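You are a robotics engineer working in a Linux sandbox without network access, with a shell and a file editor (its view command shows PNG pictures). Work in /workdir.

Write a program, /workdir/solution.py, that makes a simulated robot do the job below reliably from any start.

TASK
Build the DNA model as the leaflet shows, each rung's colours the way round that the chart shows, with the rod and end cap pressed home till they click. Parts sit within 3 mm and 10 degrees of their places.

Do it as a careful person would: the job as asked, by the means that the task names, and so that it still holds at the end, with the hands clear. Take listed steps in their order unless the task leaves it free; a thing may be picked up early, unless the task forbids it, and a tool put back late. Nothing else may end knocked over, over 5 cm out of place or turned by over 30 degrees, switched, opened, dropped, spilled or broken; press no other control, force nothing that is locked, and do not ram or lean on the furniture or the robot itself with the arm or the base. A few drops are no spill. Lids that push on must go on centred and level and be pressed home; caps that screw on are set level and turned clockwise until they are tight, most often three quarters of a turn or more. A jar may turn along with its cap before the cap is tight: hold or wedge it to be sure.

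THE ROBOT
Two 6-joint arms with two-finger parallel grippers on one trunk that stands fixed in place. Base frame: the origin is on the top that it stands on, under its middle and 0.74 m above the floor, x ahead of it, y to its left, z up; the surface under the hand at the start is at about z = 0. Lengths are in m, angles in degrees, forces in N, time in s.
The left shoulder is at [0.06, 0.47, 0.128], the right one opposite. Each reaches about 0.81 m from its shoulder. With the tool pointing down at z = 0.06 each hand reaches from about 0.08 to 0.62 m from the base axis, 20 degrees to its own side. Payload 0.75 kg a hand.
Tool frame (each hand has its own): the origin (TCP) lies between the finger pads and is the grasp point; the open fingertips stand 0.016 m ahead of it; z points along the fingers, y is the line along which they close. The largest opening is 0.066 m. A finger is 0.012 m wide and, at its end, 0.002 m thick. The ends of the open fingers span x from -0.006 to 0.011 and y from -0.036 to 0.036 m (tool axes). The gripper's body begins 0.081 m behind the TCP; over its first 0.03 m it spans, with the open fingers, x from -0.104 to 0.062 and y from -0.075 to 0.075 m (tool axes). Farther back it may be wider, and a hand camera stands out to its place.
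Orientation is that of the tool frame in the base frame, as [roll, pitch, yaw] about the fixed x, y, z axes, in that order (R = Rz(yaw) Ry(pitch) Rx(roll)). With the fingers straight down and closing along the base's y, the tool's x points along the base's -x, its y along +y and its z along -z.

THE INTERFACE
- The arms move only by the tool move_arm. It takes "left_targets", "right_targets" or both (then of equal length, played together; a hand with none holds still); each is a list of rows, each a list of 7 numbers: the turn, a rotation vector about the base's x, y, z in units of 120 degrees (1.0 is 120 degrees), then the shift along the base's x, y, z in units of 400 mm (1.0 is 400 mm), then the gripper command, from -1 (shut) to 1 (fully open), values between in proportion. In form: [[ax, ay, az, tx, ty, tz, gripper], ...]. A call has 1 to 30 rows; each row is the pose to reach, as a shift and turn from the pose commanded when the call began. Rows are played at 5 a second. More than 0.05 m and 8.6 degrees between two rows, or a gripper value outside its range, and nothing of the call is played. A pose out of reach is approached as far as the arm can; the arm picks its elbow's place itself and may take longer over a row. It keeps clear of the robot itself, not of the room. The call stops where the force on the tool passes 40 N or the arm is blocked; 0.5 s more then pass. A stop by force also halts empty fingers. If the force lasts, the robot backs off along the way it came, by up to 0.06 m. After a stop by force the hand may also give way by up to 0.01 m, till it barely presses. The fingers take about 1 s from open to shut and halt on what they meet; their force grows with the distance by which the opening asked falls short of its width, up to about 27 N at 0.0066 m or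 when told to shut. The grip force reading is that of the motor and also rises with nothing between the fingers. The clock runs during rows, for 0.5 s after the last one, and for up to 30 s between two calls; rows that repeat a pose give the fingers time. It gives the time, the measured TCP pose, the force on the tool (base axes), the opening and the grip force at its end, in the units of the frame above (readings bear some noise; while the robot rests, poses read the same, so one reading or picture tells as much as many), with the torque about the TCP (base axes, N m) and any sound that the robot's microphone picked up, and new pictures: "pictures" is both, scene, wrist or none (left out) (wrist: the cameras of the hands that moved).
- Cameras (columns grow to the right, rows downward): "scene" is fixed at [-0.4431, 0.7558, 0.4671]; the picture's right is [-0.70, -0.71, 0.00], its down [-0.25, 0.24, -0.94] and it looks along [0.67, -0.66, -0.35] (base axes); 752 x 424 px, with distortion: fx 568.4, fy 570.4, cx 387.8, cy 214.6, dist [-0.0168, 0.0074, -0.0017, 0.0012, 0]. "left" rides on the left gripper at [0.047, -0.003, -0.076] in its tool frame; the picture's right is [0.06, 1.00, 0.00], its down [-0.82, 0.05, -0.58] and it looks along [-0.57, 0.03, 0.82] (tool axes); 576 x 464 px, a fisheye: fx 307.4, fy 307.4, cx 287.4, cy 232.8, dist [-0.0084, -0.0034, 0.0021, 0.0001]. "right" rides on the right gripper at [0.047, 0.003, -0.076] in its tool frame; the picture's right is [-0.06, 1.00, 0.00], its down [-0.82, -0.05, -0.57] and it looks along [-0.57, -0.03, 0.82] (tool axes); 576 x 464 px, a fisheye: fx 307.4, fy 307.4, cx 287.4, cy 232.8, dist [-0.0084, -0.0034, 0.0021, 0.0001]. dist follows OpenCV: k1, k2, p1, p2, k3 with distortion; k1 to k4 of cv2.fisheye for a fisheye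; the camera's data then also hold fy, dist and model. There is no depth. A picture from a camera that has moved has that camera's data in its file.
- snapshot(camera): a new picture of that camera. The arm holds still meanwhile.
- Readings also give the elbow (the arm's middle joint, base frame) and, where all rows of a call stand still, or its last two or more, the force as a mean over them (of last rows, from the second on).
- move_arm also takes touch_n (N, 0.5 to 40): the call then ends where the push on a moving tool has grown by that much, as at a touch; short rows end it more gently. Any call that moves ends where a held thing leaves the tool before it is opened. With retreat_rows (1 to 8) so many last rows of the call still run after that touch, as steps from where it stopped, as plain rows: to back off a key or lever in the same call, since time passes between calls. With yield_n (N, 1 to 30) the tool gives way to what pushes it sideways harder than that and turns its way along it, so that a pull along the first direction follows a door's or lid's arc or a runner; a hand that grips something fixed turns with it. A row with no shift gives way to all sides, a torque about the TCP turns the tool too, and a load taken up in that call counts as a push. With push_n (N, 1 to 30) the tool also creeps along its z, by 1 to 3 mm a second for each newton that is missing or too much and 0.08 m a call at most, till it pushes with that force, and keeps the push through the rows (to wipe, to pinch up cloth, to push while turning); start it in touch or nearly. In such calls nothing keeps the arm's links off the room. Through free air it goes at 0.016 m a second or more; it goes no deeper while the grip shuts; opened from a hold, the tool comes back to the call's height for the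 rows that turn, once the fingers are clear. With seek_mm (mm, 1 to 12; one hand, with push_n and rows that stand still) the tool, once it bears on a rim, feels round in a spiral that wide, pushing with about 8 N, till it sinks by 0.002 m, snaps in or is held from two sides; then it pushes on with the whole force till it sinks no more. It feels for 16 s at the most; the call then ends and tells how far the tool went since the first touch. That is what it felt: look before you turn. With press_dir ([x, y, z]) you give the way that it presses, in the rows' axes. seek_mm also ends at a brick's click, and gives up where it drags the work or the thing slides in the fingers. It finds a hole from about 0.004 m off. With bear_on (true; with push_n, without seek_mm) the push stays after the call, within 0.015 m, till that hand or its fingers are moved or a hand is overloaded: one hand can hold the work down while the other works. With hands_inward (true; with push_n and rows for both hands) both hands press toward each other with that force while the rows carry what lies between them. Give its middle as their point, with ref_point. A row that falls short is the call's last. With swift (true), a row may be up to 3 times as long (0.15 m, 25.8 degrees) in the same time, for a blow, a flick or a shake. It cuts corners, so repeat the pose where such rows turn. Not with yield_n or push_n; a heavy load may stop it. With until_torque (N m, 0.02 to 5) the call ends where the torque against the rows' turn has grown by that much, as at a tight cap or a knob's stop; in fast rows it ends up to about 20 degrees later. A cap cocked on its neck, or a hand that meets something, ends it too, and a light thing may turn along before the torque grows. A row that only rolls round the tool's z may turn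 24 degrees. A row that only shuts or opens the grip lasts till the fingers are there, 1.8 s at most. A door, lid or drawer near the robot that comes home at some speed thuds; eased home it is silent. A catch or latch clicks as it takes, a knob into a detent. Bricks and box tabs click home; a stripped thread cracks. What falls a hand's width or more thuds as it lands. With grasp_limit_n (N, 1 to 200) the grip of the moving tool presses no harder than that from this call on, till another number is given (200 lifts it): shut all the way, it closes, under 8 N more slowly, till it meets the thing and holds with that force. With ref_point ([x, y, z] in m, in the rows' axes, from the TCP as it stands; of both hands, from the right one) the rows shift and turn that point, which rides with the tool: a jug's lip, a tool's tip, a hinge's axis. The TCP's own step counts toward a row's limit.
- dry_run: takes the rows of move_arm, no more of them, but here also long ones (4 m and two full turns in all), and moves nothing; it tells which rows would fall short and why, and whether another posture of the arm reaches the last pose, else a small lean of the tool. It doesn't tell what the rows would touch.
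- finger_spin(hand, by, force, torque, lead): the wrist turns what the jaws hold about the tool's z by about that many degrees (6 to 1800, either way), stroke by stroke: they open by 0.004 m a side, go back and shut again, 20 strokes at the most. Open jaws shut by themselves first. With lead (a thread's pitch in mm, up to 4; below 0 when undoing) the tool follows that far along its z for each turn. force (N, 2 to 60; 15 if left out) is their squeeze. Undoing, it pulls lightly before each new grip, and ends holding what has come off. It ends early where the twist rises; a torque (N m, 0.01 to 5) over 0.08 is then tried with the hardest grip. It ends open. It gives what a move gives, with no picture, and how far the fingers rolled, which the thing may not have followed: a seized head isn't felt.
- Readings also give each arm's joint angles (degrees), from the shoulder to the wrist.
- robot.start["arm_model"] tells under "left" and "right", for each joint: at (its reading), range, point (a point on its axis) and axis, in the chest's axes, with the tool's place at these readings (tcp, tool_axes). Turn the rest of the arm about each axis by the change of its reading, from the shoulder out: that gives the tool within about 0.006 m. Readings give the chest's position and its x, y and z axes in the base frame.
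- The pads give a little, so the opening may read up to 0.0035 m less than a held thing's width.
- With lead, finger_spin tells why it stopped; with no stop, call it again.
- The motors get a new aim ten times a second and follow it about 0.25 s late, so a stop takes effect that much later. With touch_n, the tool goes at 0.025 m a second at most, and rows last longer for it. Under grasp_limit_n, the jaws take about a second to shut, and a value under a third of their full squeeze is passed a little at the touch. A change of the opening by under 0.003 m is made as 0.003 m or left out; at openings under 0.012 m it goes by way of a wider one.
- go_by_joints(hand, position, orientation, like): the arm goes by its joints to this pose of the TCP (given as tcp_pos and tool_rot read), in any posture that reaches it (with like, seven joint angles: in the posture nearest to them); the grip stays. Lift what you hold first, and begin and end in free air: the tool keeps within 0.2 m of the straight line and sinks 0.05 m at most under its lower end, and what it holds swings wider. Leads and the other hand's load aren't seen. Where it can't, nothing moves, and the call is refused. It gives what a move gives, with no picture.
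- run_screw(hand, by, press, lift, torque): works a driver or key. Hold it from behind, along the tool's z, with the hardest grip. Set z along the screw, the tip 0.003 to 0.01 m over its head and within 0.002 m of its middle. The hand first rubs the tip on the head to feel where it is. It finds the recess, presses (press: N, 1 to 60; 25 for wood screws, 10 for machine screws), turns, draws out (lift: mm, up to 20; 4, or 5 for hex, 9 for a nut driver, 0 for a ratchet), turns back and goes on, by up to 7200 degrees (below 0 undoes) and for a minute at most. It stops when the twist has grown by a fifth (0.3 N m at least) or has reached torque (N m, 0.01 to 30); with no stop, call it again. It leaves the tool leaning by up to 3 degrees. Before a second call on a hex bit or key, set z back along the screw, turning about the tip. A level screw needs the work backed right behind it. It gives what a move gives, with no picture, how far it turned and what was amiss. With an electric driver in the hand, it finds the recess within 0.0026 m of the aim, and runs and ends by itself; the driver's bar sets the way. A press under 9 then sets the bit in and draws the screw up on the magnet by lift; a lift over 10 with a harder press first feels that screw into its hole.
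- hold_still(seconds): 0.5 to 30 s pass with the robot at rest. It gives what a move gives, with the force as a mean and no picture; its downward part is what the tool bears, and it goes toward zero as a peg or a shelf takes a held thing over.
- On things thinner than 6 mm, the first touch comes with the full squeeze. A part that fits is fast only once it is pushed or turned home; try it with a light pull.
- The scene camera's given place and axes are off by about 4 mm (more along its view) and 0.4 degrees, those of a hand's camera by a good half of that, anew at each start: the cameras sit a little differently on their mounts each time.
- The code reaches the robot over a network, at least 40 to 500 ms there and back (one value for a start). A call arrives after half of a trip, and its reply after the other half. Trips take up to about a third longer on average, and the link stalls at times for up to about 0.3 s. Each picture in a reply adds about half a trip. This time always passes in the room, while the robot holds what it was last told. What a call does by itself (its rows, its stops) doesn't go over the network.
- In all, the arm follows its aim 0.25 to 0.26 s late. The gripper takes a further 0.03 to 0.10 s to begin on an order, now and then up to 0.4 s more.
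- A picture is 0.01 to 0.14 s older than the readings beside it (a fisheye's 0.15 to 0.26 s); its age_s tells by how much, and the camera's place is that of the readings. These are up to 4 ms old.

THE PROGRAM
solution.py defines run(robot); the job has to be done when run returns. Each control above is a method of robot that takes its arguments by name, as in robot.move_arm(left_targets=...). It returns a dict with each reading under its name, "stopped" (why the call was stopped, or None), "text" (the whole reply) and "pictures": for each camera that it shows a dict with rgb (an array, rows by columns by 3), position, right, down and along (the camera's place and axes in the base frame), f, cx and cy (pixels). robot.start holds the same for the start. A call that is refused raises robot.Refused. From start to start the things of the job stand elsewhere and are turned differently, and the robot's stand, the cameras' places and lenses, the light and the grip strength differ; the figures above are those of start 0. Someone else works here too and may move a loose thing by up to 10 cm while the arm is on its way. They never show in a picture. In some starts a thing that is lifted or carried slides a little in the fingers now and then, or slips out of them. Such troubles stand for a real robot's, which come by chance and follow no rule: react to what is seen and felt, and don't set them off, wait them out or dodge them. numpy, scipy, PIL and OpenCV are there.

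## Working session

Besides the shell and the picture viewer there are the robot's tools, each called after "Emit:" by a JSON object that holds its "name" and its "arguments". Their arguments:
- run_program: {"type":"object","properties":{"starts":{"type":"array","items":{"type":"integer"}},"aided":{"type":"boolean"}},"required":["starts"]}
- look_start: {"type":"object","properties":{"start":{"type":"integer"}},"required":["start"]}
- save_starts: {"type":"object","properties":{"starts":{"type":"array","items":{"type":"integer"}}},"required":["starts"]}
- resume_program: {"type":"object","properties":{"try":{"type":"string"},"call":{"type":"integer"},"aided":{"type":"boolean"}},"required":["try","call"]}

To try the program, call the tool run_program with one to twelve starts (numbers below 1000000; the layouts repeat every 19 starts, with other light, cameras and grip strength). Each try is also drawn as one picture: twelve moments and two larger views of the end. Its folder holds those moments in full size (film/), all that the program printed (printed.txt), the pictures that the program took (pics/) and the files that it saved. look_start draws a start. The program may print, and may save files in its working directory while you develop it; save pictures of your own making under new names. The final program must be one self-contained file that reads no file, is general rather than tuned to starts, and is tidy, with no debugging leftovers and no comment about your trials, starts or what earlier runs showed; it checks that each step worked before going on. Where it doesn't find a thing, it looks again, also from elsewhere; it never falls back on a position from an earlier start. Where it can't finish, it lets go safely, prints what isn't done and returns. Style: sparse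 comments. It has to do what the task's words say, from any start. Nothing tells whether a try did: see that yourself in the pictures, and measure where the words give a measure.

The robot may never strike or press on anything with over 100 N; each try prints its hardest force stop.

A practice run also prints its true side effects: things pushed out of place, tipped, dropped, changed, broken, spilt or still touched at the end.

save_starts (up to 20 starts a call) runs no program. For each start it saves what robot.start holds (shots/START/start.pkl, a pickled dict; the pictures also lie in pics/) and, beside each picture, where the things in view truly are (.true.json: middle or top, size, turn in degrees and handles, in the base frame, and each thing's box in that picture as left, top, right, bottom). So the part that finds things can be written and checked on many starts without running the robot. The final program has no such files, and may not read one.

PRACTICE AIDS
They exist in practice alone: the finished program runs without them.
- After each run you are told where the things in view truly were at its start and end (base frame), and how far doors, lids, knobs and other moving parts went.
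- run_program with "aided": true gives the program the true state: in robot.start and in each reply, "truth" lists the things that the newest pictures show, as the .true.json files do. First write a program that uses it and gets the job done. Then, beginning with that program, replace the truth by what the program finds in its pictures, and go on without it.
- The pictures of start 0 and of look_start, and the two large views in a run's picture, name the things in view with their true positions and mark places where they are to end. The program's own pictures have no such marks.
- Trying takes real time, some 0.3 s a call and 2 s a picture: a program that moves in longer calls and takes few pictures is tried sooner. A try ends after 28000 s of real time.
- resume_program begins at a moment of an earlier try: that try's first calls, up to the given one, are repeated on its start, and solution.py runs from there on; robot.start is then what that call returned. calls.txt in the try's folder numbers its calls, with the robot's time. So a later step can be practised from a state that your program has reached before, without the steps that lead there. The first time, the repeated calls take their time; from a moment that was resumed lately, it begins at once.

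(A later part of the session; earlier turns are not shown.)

```bash
cd /workdir; cat src/a_geom.py src/b_parts.py src/e_room.py src/f_arm.py
```

```text
"""Builds the DNA model: name plate, rod, spacer, twelve rungs and end cap."""
from contextlib import suppress
from copy import copy
from itertools import islice

import cv2
import numpy as np
from scipy import ndimage
from scipy.spatial.transform import Rotation

MM, DEG = 1e-3, np.pi / 180
SIDES, DOWN = {'left': 1, 'right': -1}, np.array([0, 0, -1])
CIRCLE = np.array([(np.cos(a), np.sin(a), 0) for a in np.arange(16) * np.pi / 8])


class Trouble(Exception):
    """A step did not work."""


# ---------------------------------------------------------------- poses and kinematics

def rx(a):
    c, s = np.cos(a), np.sin(a)
    return np.array([[1, 0, 0], [0, c, -s], [0, s, c]])


def ry(a):
    c, s = np.cos(a), np.sin(a)
    return np.array([[c, 0, s], [0, 1, 0], [-s, 0, c]])


def rz(a):
    c, s = np.cos(a), np.sin(a)
    return np.array([[c, -s, 0], [s, c, 0], [0, 0, 1]])


def pose(R=np.eye(3), p=(0, 0, 0)):
    T = np.eye(4)
    T[:3, :3], T[:3, 3] = R, p
    return T


def shift(x=0., y=0., z=0.):
    return pose(p=(x, y, z))


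def turn(a):
    return pose(rz(a))


def inv(T):
    return pose(T[:3, :3].T, -T[:3, :3].T @ T[:3, 3])


def twist(x):
    return pose(cv2.Rodrigues(np.array(x[3:], float))[0], x[:3])


def untwist(T):
    return np.r_[T[:3, 3], Rotation.from_matrix(T[:3, :3]).as_rotvec()]


def move(T, P):
    return np.asarray(P) @ T[:3, :3].T + T[:3, 3]


def norm(v):
    return np.linalg.norm(v, axis=-1)


def unit(v):
    return v / np.maximum(norm(v), 1e-12)[..., None]


def wrap(a, period=2 * np.pi):
    return (a + period / 2) % period - period / 2


def yaw(T):
    return np.arctan2(T[1, 0], T[0, 0])


def tilt(T):
    return np.arccos(np.clip(T[2, 2], -1, 1))


def level(T):
    return pose(rz(yaw(T)), T[:3, 3])


def apart(A, B):
    return norm(A[:3, 3] - B[:3, 3]), np.arccos(np.clip(((A[:3, :3] * B[:3, :3]).sum() - 1) / 2, -1, 1))


def between(A, B, f):
    R = Rotation.from_rotvec(untwist(B @ inv(A))[3:] * f).as_matrix()
    return pose(R @ A[:3, :3], A[:3, 3] + f * (B[:3, 3] - A[:3, 3]))


def hand(heading, pitch, p, camera_up=True):
    """Tool pose that points along the heading and so far below level, closing level."""
    R = rz(heading) @ ry(pitch + np.pi / 2)
    return pose(R @ rz(np.pi) if camera_up else R, p)


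UPPER_ARM, FOREARM, WRIST = np.array([.05955, 0, .3]), .3, .1997
Q_LOW = np.array([-170, -95, 20, -170, 12, -171]) * DEG
Q_HIGH = np.array([170, 67, 164, 170, 122, 171]) * DEG


def shoulder(side):
    return np.array([.06, .47 * SIDES[side], .128])


def chain(side, q):
    """Joint places, joint axes and tool pose."""
    R1 = rz(q[0])
    R2 = R1 @ ry(q[1])
    R3 = R2 @ ry(q[2])
    R5 = R3 @ rz(q[3]) @ ry(q[4])
    top = shoulder(side)
    elbow = top + R2 @ UPPER_ARM
    wrist = elbow + R3[:, 2] * FOREARM
    places = np.array([top, top, elbow, wrist, wrist, wrist])
    axes = np.array([R1[:, 2], R2[:, 1], R3[:, 1], R3[:, 2], R5[:, 1], R5[:, 2]])
    return places, axes, pose(R5 @ rz(q[5]), wrist + R5[:, 2] * WRIST)


def fk(side, q):
    return chain(side, q)[2]


def ik(side, T):
    """Elbow-up joint angles; a pose beyond reach gives a stretched elbow."""
    w = T[:3, 3] - T[:3, 2] * WRIST - shoulder(side)
    upper, crank = norm(UPPER_ARM), np.arctan2(UPPER_ARM[0], UPPER_ARM[2])
    bend = np.arccos(np.clip((w @ w - upper ** 2 - FOREARM ** 2) / (2 * upper * FOREARM), -1, 1))
    q0, q2 = np.arctan2(w[1], w[0]), bend + crank
    q1 = np.arctan2(norm(w[:2]), w[2]) - np.arctan2(FOREARM * np.sin(bend), upper + FOREARM * np.cos(bend)) - crank
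    M = (rz(q0) @ ry(q1 + q2)).T @ T[:3, :3]
    return np.array([q0, q1, q2, np.arctan2(M[1, 2], M[0, 2]), np.arccos(np.clip(M[2, 2], -1, 1)),
                     np.arctan2(M[2, 1], -M[2, 0])])


def from_base(q):
    """How much nearer to its own arm's base the robot lets the hand come."""
    w = move(fk('left', q), [(0, s * y, z) for s in (1, -1) for y, z in ((.025, 0), (.05, -.09))]) - shoulder('left')
    return norm(np.c_[w[:, :2], np.maximum(w[:, 2], 0)]).min() - .13


def gravity(side, q):
    """Rough torque of the arm's own weight on each joint."""
    places, axes, T = chain(side, q)
    centres = np.array([(places[1] + places[2]) / 2, (places[2] + places[3]) / 2, move(T, (-.01, 0, -.12))])
    weights = np.array([8., 7, 8]) * (np.arange(3) >= np.array([0, 0, 1, 2, 2, 2])[:, None])
    arm = weights @ centres - weights.sum(1)[:, None] * places
    return axes[:, 1] * arm[:, 0] - axes[:, 0] * arm[:, 1]


class Geometry:
    """Where tool and camera truly are for given readings: joint offsets, sag and the camera's mount."""

    def __init__(self, side, mount):
        self.side, self.nominal = side, mount
        self.guess = np.r_[[0] * 6, 0, .05 * DEG, .25 * DEG, .5 * DEG, [0] * 6]
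        self.spread = np.r_[np.array([1, 1, 1, 3, 2, 3, .1, .2, .5, .6]) * DEG, 2 * MM, 2 * MM, 4 * MM, [.3 * DEG] * 3]
        self.x = self.guess.copy()

    def error(self, q, x):
        return x[:6] + np.r_[0, x[6:10], 0] * gravity(self.side, q)

    def true(self, q):
        return q + self.error(q, self.x)

    def read(self, q):
        return q - self.error(q - self.x[:6], self.x)

    def mount(self):
        return self.nominal @ twist(self.x[10:])

    def camera(self, q, change=0):
        x = self.x + change
        return fk(self.side, q + self.error(q, x)) @ self.nominal @ twist(x[10:])


# ---------------------------------------------------------------- the parts

# The chart, lowest rung first: its kind, and where its red or yellow end points on the foot.
CHART = [('red', 0), ('red', 216), ('yellow', 72), ('yellow', 288), ('yellow', 324), ('red', 180),
         ('yellow', 216), ('red', 72), ('red', 108), ('yellow', 144), ('yellow', 0), ('red', 36)]
PAIRS = {'red': 'green', 'yellow': 'blue'}

# Colours relative to the table's.
TINT = dict(red=(.88, .24, .25), green=(.22, .58, .33), blue=(.22, .36, .95), yellow=(1.08, .87, .15),
            hub=(.62, .64, .78), hole=(.1, .1, .12), white=(1.1, 1.1, 1.2), dark=(.26, .27, .32),
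            foot=(.32, .46, .63), orange=(.92, .42, .15), steel=(.75, .77, .9), wood=(.85, .62, .42),
            slab=(.6, .43, .28), brass=(.9, .72, .3), card=(1.1, 1.1, 1.25), shade=(.17, .18, .21))


def solids(*items):
    """Boxes (two corners), upright cylinders (radius, bottom, top) and balls (centre, radius), given in mm."""
    return [(form, np.array(size) * MM, tint) for form, size, tint in items]


def rung_shape(kind):
    shape = solids(('cylinder', (14, 0, 16), 'hub'), ('cylinder', (5.3, -.01, 16.01), 'hole'))
    for s, tint in ((1, kind), (-1, PAIRS[kind])):
        lo, hi = sorted((s * 11, s * 44))
        shape += solids(('box', (lo, -8.8, 1, hi, 8.8, 13.3), tint), ('ball', (s * 50, 0, 8, 8), 'white'),
                        ('ball', (s * 47.55, s * 15.5, 16, 6.9), 'dark'))
    return shape


SHAPES = dict(
    red=rung_shape('red'), yellow=rung_shape('yellow'),
    foot=solids(('box', (-75.3, -55.3, 0, 75.3, 55.3, 8), 'foot'), ('cylinder', (30, 8, 17.6), 'foot'),
                ('cylinder', (14, 17.6, 28), 'foot'), ('cylinder', (4.5, 12, 28.01), 'hole'),
                ('box', (-39, -51.7, 8, 39, -41.5, 19.3), 'foot'), ('box', (-36, -48.8, 19.3, 36, -44.3, 19.31), 'hole')),
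    spacer=solids(('cylinder', (5.3, -.01, 16.01), 'hole'), ('cylinder', (14, 0, 16), 'dark')),
    cap=solids(('cylinder', (5, -.01, 12), 'hole'), ('cylinder', (11.9, 0, 19), 'orange'),
               ('cylinder', (10.2, 19, 22), 'orange')),
    holder=solids(('box', (-75, -30, 0, 75, 30, 5), 'slab'), ('box', (-70, -25, 5, 70, 25, 26.3), 'wood'),
                  ('box', (-65, -4, 26.3, 9, 4, 34), 'wood')),
    plate=solids(('box', (-35, -1.5, 0, 35, 1.5, 34), 'card')),
    rod=solids(('cylinder', (3.9, 1, 18), 'brass'), ('cylinder', (5, 18, 243), 'steel')))
TEETH = solids(*[('box', (s * 10 - h, -h, 16, s * 10 + h, h, top), tint) for s in (1, -1)
                 for h, top, tint in ((2.7, 18.2, 'shade'), (1.4, 20, 'dark'))])
TEETH_TURN = 126 * DEG
LOOSE, ROUND, CLICKING = ('red', 'yellow', 'spacer', 'cap'), ('spacer', 'cap', 'rod'), ('rod', 'cap')
IN_HOLDER = dict(plate=shift(-28 * MM, 0, 26 * MM), rod=shift(45 * MM, 0, 8 * MM))
ON_FOOT = dict(plate=shift(0, -46.5 * MM, 11 * MM), rod=shift(z=12 * MM), spacer=turn(-36 * DEG) @ shift(z=30 * MM),
               cap=shift(z=243 * MM))
FIRST_RUNG, RISE, ROD_TOP = 46 * MM, 16 * MM, 255 * MM

# The ways a loose part can rest. A rung that is let go while it leans on one end settles upright.
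MIDDLE, UPRIGHT = np.array([0, 0, 9 * MM]), np.eye(4)
LYING, OVERTURNED = (shift(z=13 * MM) @ pose(R) @ shift(*-MIDDLE) for R in (ry(np.pi / 2), rx(np.pi)))
LEANING = [shift(s * .05, 0, .008) @ pose(ry(s * 50 * DEG)) @ shift(-s * .05, 0, -.008) for s in (1, -1)]


class Thing:
    def __init__(self, kind, T):
        self.kind, self.T, self.shape, self.fallen = kind, T, SHAPES[kind], False

    @property
    def p(self):
        return self.T[:3, 3]

    @property
    def middle(self):
        return move(self.T, MIDDLE)

    def move_to(self, T):
        """Takes a new pose, in which a round part keeps its spin."""
        self.T = T @ turn(yaw(inv(T) @ self.T)) if self.kind in ROUND else T

    def marks(self):
        """Rings of points within a loose part, each with its colour."""
        ends = [(self.kind, 28), (PAIRS[self.kind], -28)] if self.kind in PAIRS else [(self.shape[-1][2], 0)]
        return [(tint, move(self.T, (x * MM, 0, 2 * MM) + MIDDLE) + 6 * MM * CIRCLE) for tint, x in ends]


def hit(form, size, eye, rays, up):
    """Distance along each ray to a solid, and how much the face that it meets is lit from above."""
    with np.errstate(all='ignore'):
        if form == 'ball':
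            w = eye - size[:3]
            b = rays @ w
            near = -b - np.sqrt(b * b - w @ w + size[3] ** 2)
            return np.where(near > 0, near, np.inf), np.full(len(rays), .6)
        facing = -np.sign(rays) * up
        if form == 'box':
            a, b = (size[:3] - eye) / rays, (size[3:] - eye) / rays
            enter = np.minimum(a, b)
            near, far, lit = enter.max(1), np.maximum(a, b).min(1), facing[range(len(rays)), enter.argmax(1)]
        else:
            A, B = (rays[:, :2] ** 2).sum(1), rays[:, :2] @ eye[:2]
            root = np.sqrt(B * B - A * (eye[:2] @ eye[:2] - size[0] ** 2))
            a, b = (size[1] - eye[2]) / rays[:, 2], (size[2] - eye[2]) / rays[:, 2]
            near = np.maximum((-B - root) / A, np.minimum(a, b))
            far = np.minimum((-B + root) / A, np.maximum(a, b))
            lit = np.where(near == np.minimum(a, b), facing[:, 2], (eye + near[:, None] * rays)[:, :2] @ up[:2] / size[0])
        return np.where((near <= far) & (near > 0), near, np.inf), np.maximum(lit, 0)


def cast(things, eye, rays):
    """Depth and expected colour along rays from one point."""
    depth, colour = np.full(len(rays), np.inf), np.ones((len(rays), 3))
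    for thing in things:
        w = thing.p - eye
        some = np.flatnonzero(w @ w - (rays @ w) ** 2 < (.25 if thing.kind == 'rod' else .1) ** 2)
        if not len(some):
            continue
        own_eye, own_rays = -w @ thing.T[:3, :3], rays[some] @ thing.T[:3, :3]
        for form, size, tint in thing.shape:
            t, lit = hit(form, size, own_eye, own_rays, thing.T[2, :3])
            front = t < depth[some]
            depth[some[front]] = t[front]
            colour[some[front]] = np.array(TINT[tint]) * (1 if thing.kind == 'cap' else .6 + .4 * lit[front, None])
    return depth, colour


def outline(shape, eye):
    """Points on the edges of a shape as seen from the eye, with their directions."""
    points, ways = [], []
    X, Y, Z = np.eye(3)

    def line(a, b, upright=False):
        length = norm(b - a) / MM
        n = int(np.clip(length / 2.5, 3, 90 if upright else 36)) if length > 1 else 0
        points.append(a + (b - a) * ((np.arange(n) + 1) / (n + 1))[:, None])
        ways.append(np.tile(unit(b - a), (n, 1)))

    def ring(centre, u, v, radius, n):
        a = np.arange(n)[:, None] * 2 * np.pi / n
        points.append(centre + radius * (u * np.cos(a) + v * np.sin(a)))
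        ways.append(v * np.cos(a) - u * np.sin(a))

    for form, size, tint in shape:
        if tint == 'white':
            continue
        if form == 'ball':
            w = eye - size[:3]
            k, u = size[3] ** 2 / (w @ w), unit(np.cross(w, (.1, .2, 1)))
            ring(size[:3] + k * w, u, unit(np.cross(w, u)), size[3] * np.sqrt(1 - k), 20)
        elif form == 'cylinder':
            for z in size[1:]:
                ring(z * Z, X, Y, size[0], 20 if size[0] < 8 * MM else 36)
            for s in (1, -1):
                a = np.arctan2(eye[1], eye[0]) + s * np.arccos(min(1, size[0] / norm(eye[:2])))
                p = size[0] * (X * np.cos(a) + Y * np.sin(a))
                line(p + size[1] * Z, p + size[2] * Z, True)
        else:
            corners = size.reshape(2, 3)
            for i, j, k in np.ndindex(3, 2, 2):
                a = corners[np.roll((0, j, k), i), range(3)]
                if tint != 'hole' or a[2] == size[5]:
                    line(a, a + np.eye(3)[i] * (size[i + 3] - size[i]))
    return np.vstack(points), np.vstack(ways)


# ---------------------------------------------------------------- the map of the table

CELL, CORNER, CELLS = 4 * MM, np.array([-.3, -.8]), (300, 400)
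GRID = np.dstack([*(np.indices(CELLS) * CELL + CORNER[:, None, None]), np.zeros(CELLS)])


def cell(P):
    index = np.clip(np.rint((P[..., :2] - CORNER) / CELL).astype(int), 0, np.array(CELLS) - 1)
    return index[..., 0], index[..., 1]


def disc(radius):
    return cv2.getStructuringElement(cv2.MORPH_ELLIPSE, (2 * round(radius / CELL) + 1,) * 2)


def mosaic(views, colour, z):
    """Seen from above: how often each cell shows a colour at height z, and whether it was in sight."""
    total, weight = np.zeros(CELLS), np.zeros(CELLS)
    for view in views:
        P = GRID + (0, 0, z)
        uv = view.project(P)
        w = unit(view.eye - P)[..., 2] ** 8
        total += w * view.sample(view.masks[colour], uv)
        weight += w * view.sample(view.free, uv)
    return total / (weight + 1e-9), weight > .01


def relief(things):
    heights, tops = np.zeros(CELLS, np.float32), []
    for thing in things:
        for form, size, _ in thing.shape:
            if form == 'box':
                P = size.reshape(2, 3)[np.array(list(np.ndindex(2, 2, 2))), range(3)]
            elif form == 'ball':
                P = size[:3] + size[3] * (CIRCLE - DOWN) @ thing.T[:3, :3]
            else:
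                P = np.vstack([size[0] * CIRCLE + (0, 0, z) for z in size[1:]])
            tops.append(move(thing.T, P))
    for P in sorted(tops, key=lambda P: P[:, 2].max()):
        cv2.fillConvexPoly(heights, cv2.convexHull(np.array(cell(P), np.int32).T[:, ::-1].copy()), float(P[:, 2].max()))
    return heights


def robot_relief():
    """The arms' bases, and the mast that leans back from the origin."""
    x, y = GRID[..., 0], GRID[..., 1]
    bases, mast = np.hypot(x - .06, np.abs(y) - .47), np.hypot(x, y)
    parts = ((bases < .11, .02), (bases < .068, .085), (bases < .046, .17), (mast < .053, .045), (mast < .046, .07),
             (mast < .035, .105), ((np.abs(y) < .022) & (x < .02), .1 + 3 * (.02 - x)))
    return np.max([where * height for where, height in parts], 0).astype(np.float32)


class Room:
    """What is known of the table and the things on it."""

    def __init__(self):
        self.things, self.model, self.stored, self.lost, self.wall = [], [], [], [], -1
        self.table, self.fixed = np.ones(CELLS, bool), np.zeros(CELLS, np.float32)

    def of(self, *kinds):
        return [t for t in self.things if t.kind in kinds and t not in self.model]

    def find_ground(self, views):
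        """Finds the bare table, and from it the boards that lean behind it and the wall."""
        x, y = GRID[..., 0], GRID[..., 1]
        share, seen = mosaic(views, 'bare', 0)
        bare = cv2.morphologyEx((share > .5).astype(np.uint8), cv2.MORPH_OPEN, disc(8 * MM))
        bare[(x < .38) & (cv2.dilate(relief(self.things), disc(12 * MM)) > 0)] = 1
        bare = cv2.morphologyEx(bare, cv2.MORPH_CLOSE, disc(40 * MM))
        labels = ndimage.label(bare)[0]
        self.table = ndimage.binary_fill_holes(labels == np.bincount(labels[labels > 0]).argmax())
        edge = ndimage.minimum_filter1d(np.where(~self.table & (x > .38), x, 1).min(0), 7)
        self.fixed = np.clip(1.4 * (x - edge + CELL), 0, .27).astype(np.float32)
        self.wall = np.percentile(np.where(self.table, y, 0).min(1)[(x[:, 0] > .28) & (x[:, 0] < .45)], 80)
        self.fixed[y < self.wall - CELL] = 1
        print('wall', self.wall) #dbg
        self.fixed = np.maximum(self.fixed, robot_relief())

    def heights(self, margin, skip=()):
        return cv2.dilate(np.maximum(self.fixed, relief(t for t in self.things if t not in skip)), disc(margin))

    def locate(self, kind, views):
        """Finds the foot or the holder by its colour, and carries along what stands in it."""
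        colour, z, half, group = dict(foot=('foot', 8 * MM, (75 * MM, 55 * MM), self.model),
                                      holder=('wood', 18 * MM, (73 * MM, 28 * MM), self.stored))[kind]
        (own, _), (bare, _) = mosaic(views, colour, z), mosaic(views, 'bare', z)
        own, bare = (own * self.table).astype(np.float32), bare.astype(np.float32)
        offsets, best = np.mgrid[-28:29, -28:29].transpose(1, 2, 0) * CELL, (0, None)
        for a in np.arange(0, 180, 3) * DEG:
            beyond = (np.abs(offsets @ rz(a)[:2, :2]) - half).max(-1)
            inside, around = np.float32(beyond < 0), np.float32((beyond >= 0) & (beyond < 12 * MM))
            score = (cv2.filter2D(own, -1, inside - around) + cv2.filter2D(bare, -1, .3 * around - inside)) / inside.sum()
            if score.max() > best[0]:
                best = score.max(), pose(rz(a), GRID[np.unravel_index(score.argmax(), CELLS)])
        print('locate', kind, round(float(best[0]), 2)) #dbg
        if best[0] < .4:
            return False
        if not group:
            group += [Thing(kind, np.eye(4))] + [Thing(k, T) for k, T in IN_HOLDER.items() if kind == 'holder']
            self.things += group
        near = sorted(views, key=lambda v: norm(v.eye - best[1][:3, 3]) + 1 - v.shows(move(best[1], SPAN)).mean())[:3]
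        trials = []
        for a in (0, np.pi):
            put(group, best[1] @ turn(a))
            trials.append((*fit(near, group, self.things, UNSURE, (8, 5, 3, 2)), group[0].T))
        share, _, T = max(trials, key=lambda trial: trial[0])
        print('  ways', [t[:2] for t in trials]) #dbg
        put(group, pose(rz(yaw(T)), T[:3, 3] * (1, 1, 0)))
        return share > .5

    def refit(self, view, group, spread, least=.4, **how):
        """Fits things that are known roughly; leaves them as they were if the picture does not bear them out."""
        before = group[0].T
        share, count = fit([view], group, self.things, spread, **how)
        show(view, group[0], share, count, before) #dbg
        if share < least or count < 8:
            put(group, before)
        return share >= least and count >= 8

    def confirm(self, view, part):
        """Finds a part from close by. A loose one that is not there is forgotten."""
        if part in self.stored:
            return self.refit(view, self.stored, UNSURE, .3)
        seen = settle(view, part, self.things)[0] > .25 if part.fallen else self.refit(view, [part], UNSURE, .2)
        if part.fallen: show(view, part, 0, 0, part.T) #dbg
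        print('   MARKS', part.kind, [view.share(*m) for m in part.marks()]) #dbg
        if not (seen and view.bears_out(part)):
            self.forget(part, part.fallen)
        return part in self.things

    def forget(self, part, fallen):
        self.things.remove(part)
        self.lost += [part.kind] * fallen

    def hidden(self, view, P):
        return (cast(self.model + self.stored, view.eye, unit(P - view.eye))[0] < norm(P - view.eye)).any()

    def update(self, view):
        """Forgets loose parts that have gone, and notes those that are new or have moved."""
        about = [t for t in self.of(*LOOSE) if t.middle[2] < 35 * MM]
        for thing in about:
            if norm(thing.p - view.eye) < .45 and view.lacks(thing):
                self.forget(thing, thing.fallen)
        for thing, _, _ in view.spot(self.lost):
            if not self.table[cell(thing.p)] or norm(thing.p - view.eye) > .48 or self.hidden(view, move(thing.T, SPAN / 3)):
                continue
            if any(alike(thing, known, 5 * MM, 5 * DEG) for known in self.things):
                continue
            same = [t for t in self.of(*LOOSE) if t.middle[2] < 35 * MM and norm(t.middle - thing.middle) < 22 * MM]
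            others = [t for t in self.things if t not in same]
            thing.fallen = same[0].fallen if same else thing.kind in self.lost
            share, count = settle(view, thing, others) if thing.fallen else fit([view], [thing], others, UNSURE, (6, 3, 2))
            if share > .6 and count > 20:
                print('   new' if not same else '   moved', thing.kind, thing.p.round(3), round(share, 2), count, round(tilt(thing.T) / DEG)) #dbg
                if same and same[0].kind == thing.kind:
                    same[0].move_to(thing.T)
                else:
                    self.things = others + [thing]


# ---------------------------------------------------------------- the arms

OPEN = 66 * MM
STIFFNESS = np.array([110, 240, 240, 50, 50, 20])


def slack(side, q):
    """How far friction lets each joint trail its command."""
    return np.array([.27, .2 + .085 * abs(gravity(side, q)[1]), .33, .13, .1, .2]) * DEG


def borne(side, q):
    """The commanded pose that holds the joints at q against their own weight."""
    return fk(side, q - np.array([0, .17, .17, .45, .45, 0]) * DEG * gravity(side, q))


def span(a, b):
    """Roughly how far the hand goes between two postures."""
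    return norm((a - b) * (.5, .5, .4, .15, .2, .1))


def steps(side, a, b, length, angle):
    """Joint angles from a to b, no step longer than given."""
    poses = [fk(side, q) for q in np.linspace(a, b, 7)]
    far, turned = np.max([apart(A, B) for A, B in zip(poses, poses[1:])], 0) * 6
    count = max(far / length, turned / angle, np.abs(b - a).max() / angle / 1.3)
    return list(np.linspace(a, b, int(count) + 2)[1:])


class Arm:
    """Moves one arm in true coordinates, leading each joint by what its friction holds back."""

    def __init__(self, robot, side):
        self.robot, self.side = robot, side
        mount = inv(self.tool_reading(robot.start)) @ picture_pose(robot.start['pictures'][side])
        self.geometry = Geometry(side, mount)
        self.lead, self.width, self.clicked = np.zeros(6), OPEN, False
        self.held = self.hold = self.pinch = None
        self.shunned, self.wall = [], -1
        self.note(robot.start)

    def tool_reading(self, reply):
        R = Rotation.from_euler('xyz', reply[self.side + '_tool_rot'], degrees=True).as_matrix()
        return pose(R, reply[self.side + '_tcp_pos'])

    def note(self, reply):
        self.reading, self.opening = ik(self.side, self.tool_reading(reply)), reply[self.side + '_grip_width']
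        self.clicked |= any(sound in str(reply.get('heard')) for sound in ('snap', 'click'))
        self.force = reply[self.side + '_wrist_force'] #dbg
        if self.held:
            self.held.T = self.T @ self.hold

    @property
    def q(self):
        return self.geometry.true(self.reading)

    @property
    def T(self):
        return fk(self.side, self.q)

    def clearance(self, q):
        """How much nearer the hand may come to the arm's base, or the upper arm to the wall."""
        crank = shoulder(self.side) + rz(q[0]) @ ry(q[1]) @ (UPPER_ARM * (0, 0, 1))
        return min(from_base(q), crank[1] - self.wall - 50 * MM)

    def leeway(self, q):
        """The room that is left in the joints, as an angle."""
        reading = q - self.geometry.x[:6]
        return min(np.minimum(reading - Q_LOW, Q_HIGH - reading).min(), 8 * self.clearance(q))

    def command(self, aims, rest=1):
        """Plays joint aims. The lead that is left is kept whole, as the hand may bear on something."""
        last, path = self.reading + self.lead, []
        for aim in aims:
            path += steps(self.side, path[-1] if path else last, aim, 48 * MM, 8.3 * DEG)
        path += path[-1:] * rest
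        while path:
            rows, base = [], borne(self.side, last)
            for last in path[:30]:
                C = borne(self.side, last)
                rows.append([*untwist(C @ inv(base))[3:] / (120 * DEG), *(C - base)[:3, 3] / .4, self.width / OPEN * 2 - 1])
            path = path[30:]
            reply = self.robot.move_arm(**{self.side + '_targets': np.array(rows).tolist()})
            self.note(reply)
            self.lead = last - self.reading
            short = any('out of reach' in key for key in reply) and span(last, self.reading) > 12 * MM
            if reply['stopped'] or short:
                print(reply['text']) #dbg
                self.lead = np.zeros(6)
                raise Trouble(reply['stopped'] or 'a pose is out of reach')

    def play(self, qs, rest=1, free=True):
        lead, last, aims, before = self.lead, self.reading, [], self.reading
        for q in map(self.geometry.read, qs):
            going, most = np.abs(q - last) > .08 * DEG, slack(self.side, q)
            lead, last = np.where(going, np.sign(q - last) * most, np.clip(lead, -most, most)), np.where(going, q, last)
            aims.append(q + lead)
        self.command(aims, rest)
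        if free:
            moved = (self.reading - before) * np.sign(lead) > .25 * DEG
            self.lead = np.clip(np.where(moved, .6 * lead + .4 * self.lead, self.lead), -most, most)

    def swing(self, q, pace=40 * MM):
        self.play(steps(self.side, self.q, q, pace, 3.3 * pace))

    def glide(self, T, pace=15 * MM, free=True):
        """Moves the tool along a straight line. Gives what is left of the way."""
        start = self.T
        far, turned = apart(start, T)
        count = int(max(far / pace, turned / (3.3 * pace))) + 1
        self.play([ik(self.side, between(start, T, (k + 1) / count)) for k in range(count)], free=free)
        print('   glide', self.side, round(far / MM), ((T - self.T)[:3, 3] / MM).round(1), round(apart(T, self.T)[1] / DEG, 2), np.round(self.force, 1), (self.lead / DEG).round(2)) #dbg
        return (T - self.T)[:3, 3]

    def creep(self, T, way, stages=(11, 7, 3.5, 0)):
        """Comes to a pose in short steps along one way, so that the joints keep turning the same way round.
        Tells whether the way was free."""
        rests = (self.glide(shift(*-way * left * MM) @ T) @ way for left in stages)
        return all(rest < 6.5 * MM or k == 0 for k, rest in enumerate(rests))

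    def press(self, point, limit, give):
        """Pushes straight down with a point of the tool, ever harder, till a click or till it has sunk too far."""
        start, trim = self.T, np.zeros(6)
        for force in np.arange(3, limit + 1, 3):
            sunk = move(start, point)[2] - move(self.T, point)[2]
            if sunk > give:
                break
            q = ik(self.side, shift(z=-sunk) @ start)
            places, axes, T = chain(self.side, q)
            torque = -force * np.cross(axes, move(T, point) - places)[:, 2]
            trim += .7 * (q - self.q)
            friction = np.clip(2 * torque, -1, 1) * slack(self.side, q)
            self.command([self.geometry.read(q) + trim + friction + torque / STIFFNESS])
            print('   press', force, ((move(self.T, point) - move(start, point)) / MM).round(1), (untwist(self.T @ inv(start))[3:] / DEG).round(1), np.round(self.force, 1), 'lead', (self.lead / DEG).round(2), 'tq', torque.round(1), self.clicked) #dbg
            if self.clicked:
                break
        self.command([self.reading])

    def grip(self, width):
        self.width = width
        self.command([self.reading + self.lead], rest=2)

    def take(self, thing):
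        self.held, self.hold = thing, inv(self.T) @ thing.T

    def let_go(self):
        self.held = None
        self.grip(self.pinch.gape)

    def look(self):
        view = View(self.robot.snapshot(camera=self.side)['pictures'][self.side], self.geometry, self.opening)
        self.lead, self.reading = self.lead + self.reading - view.q, view.q
        if self.held:
            self.held.T = self.T @ self.hold
        return view
```

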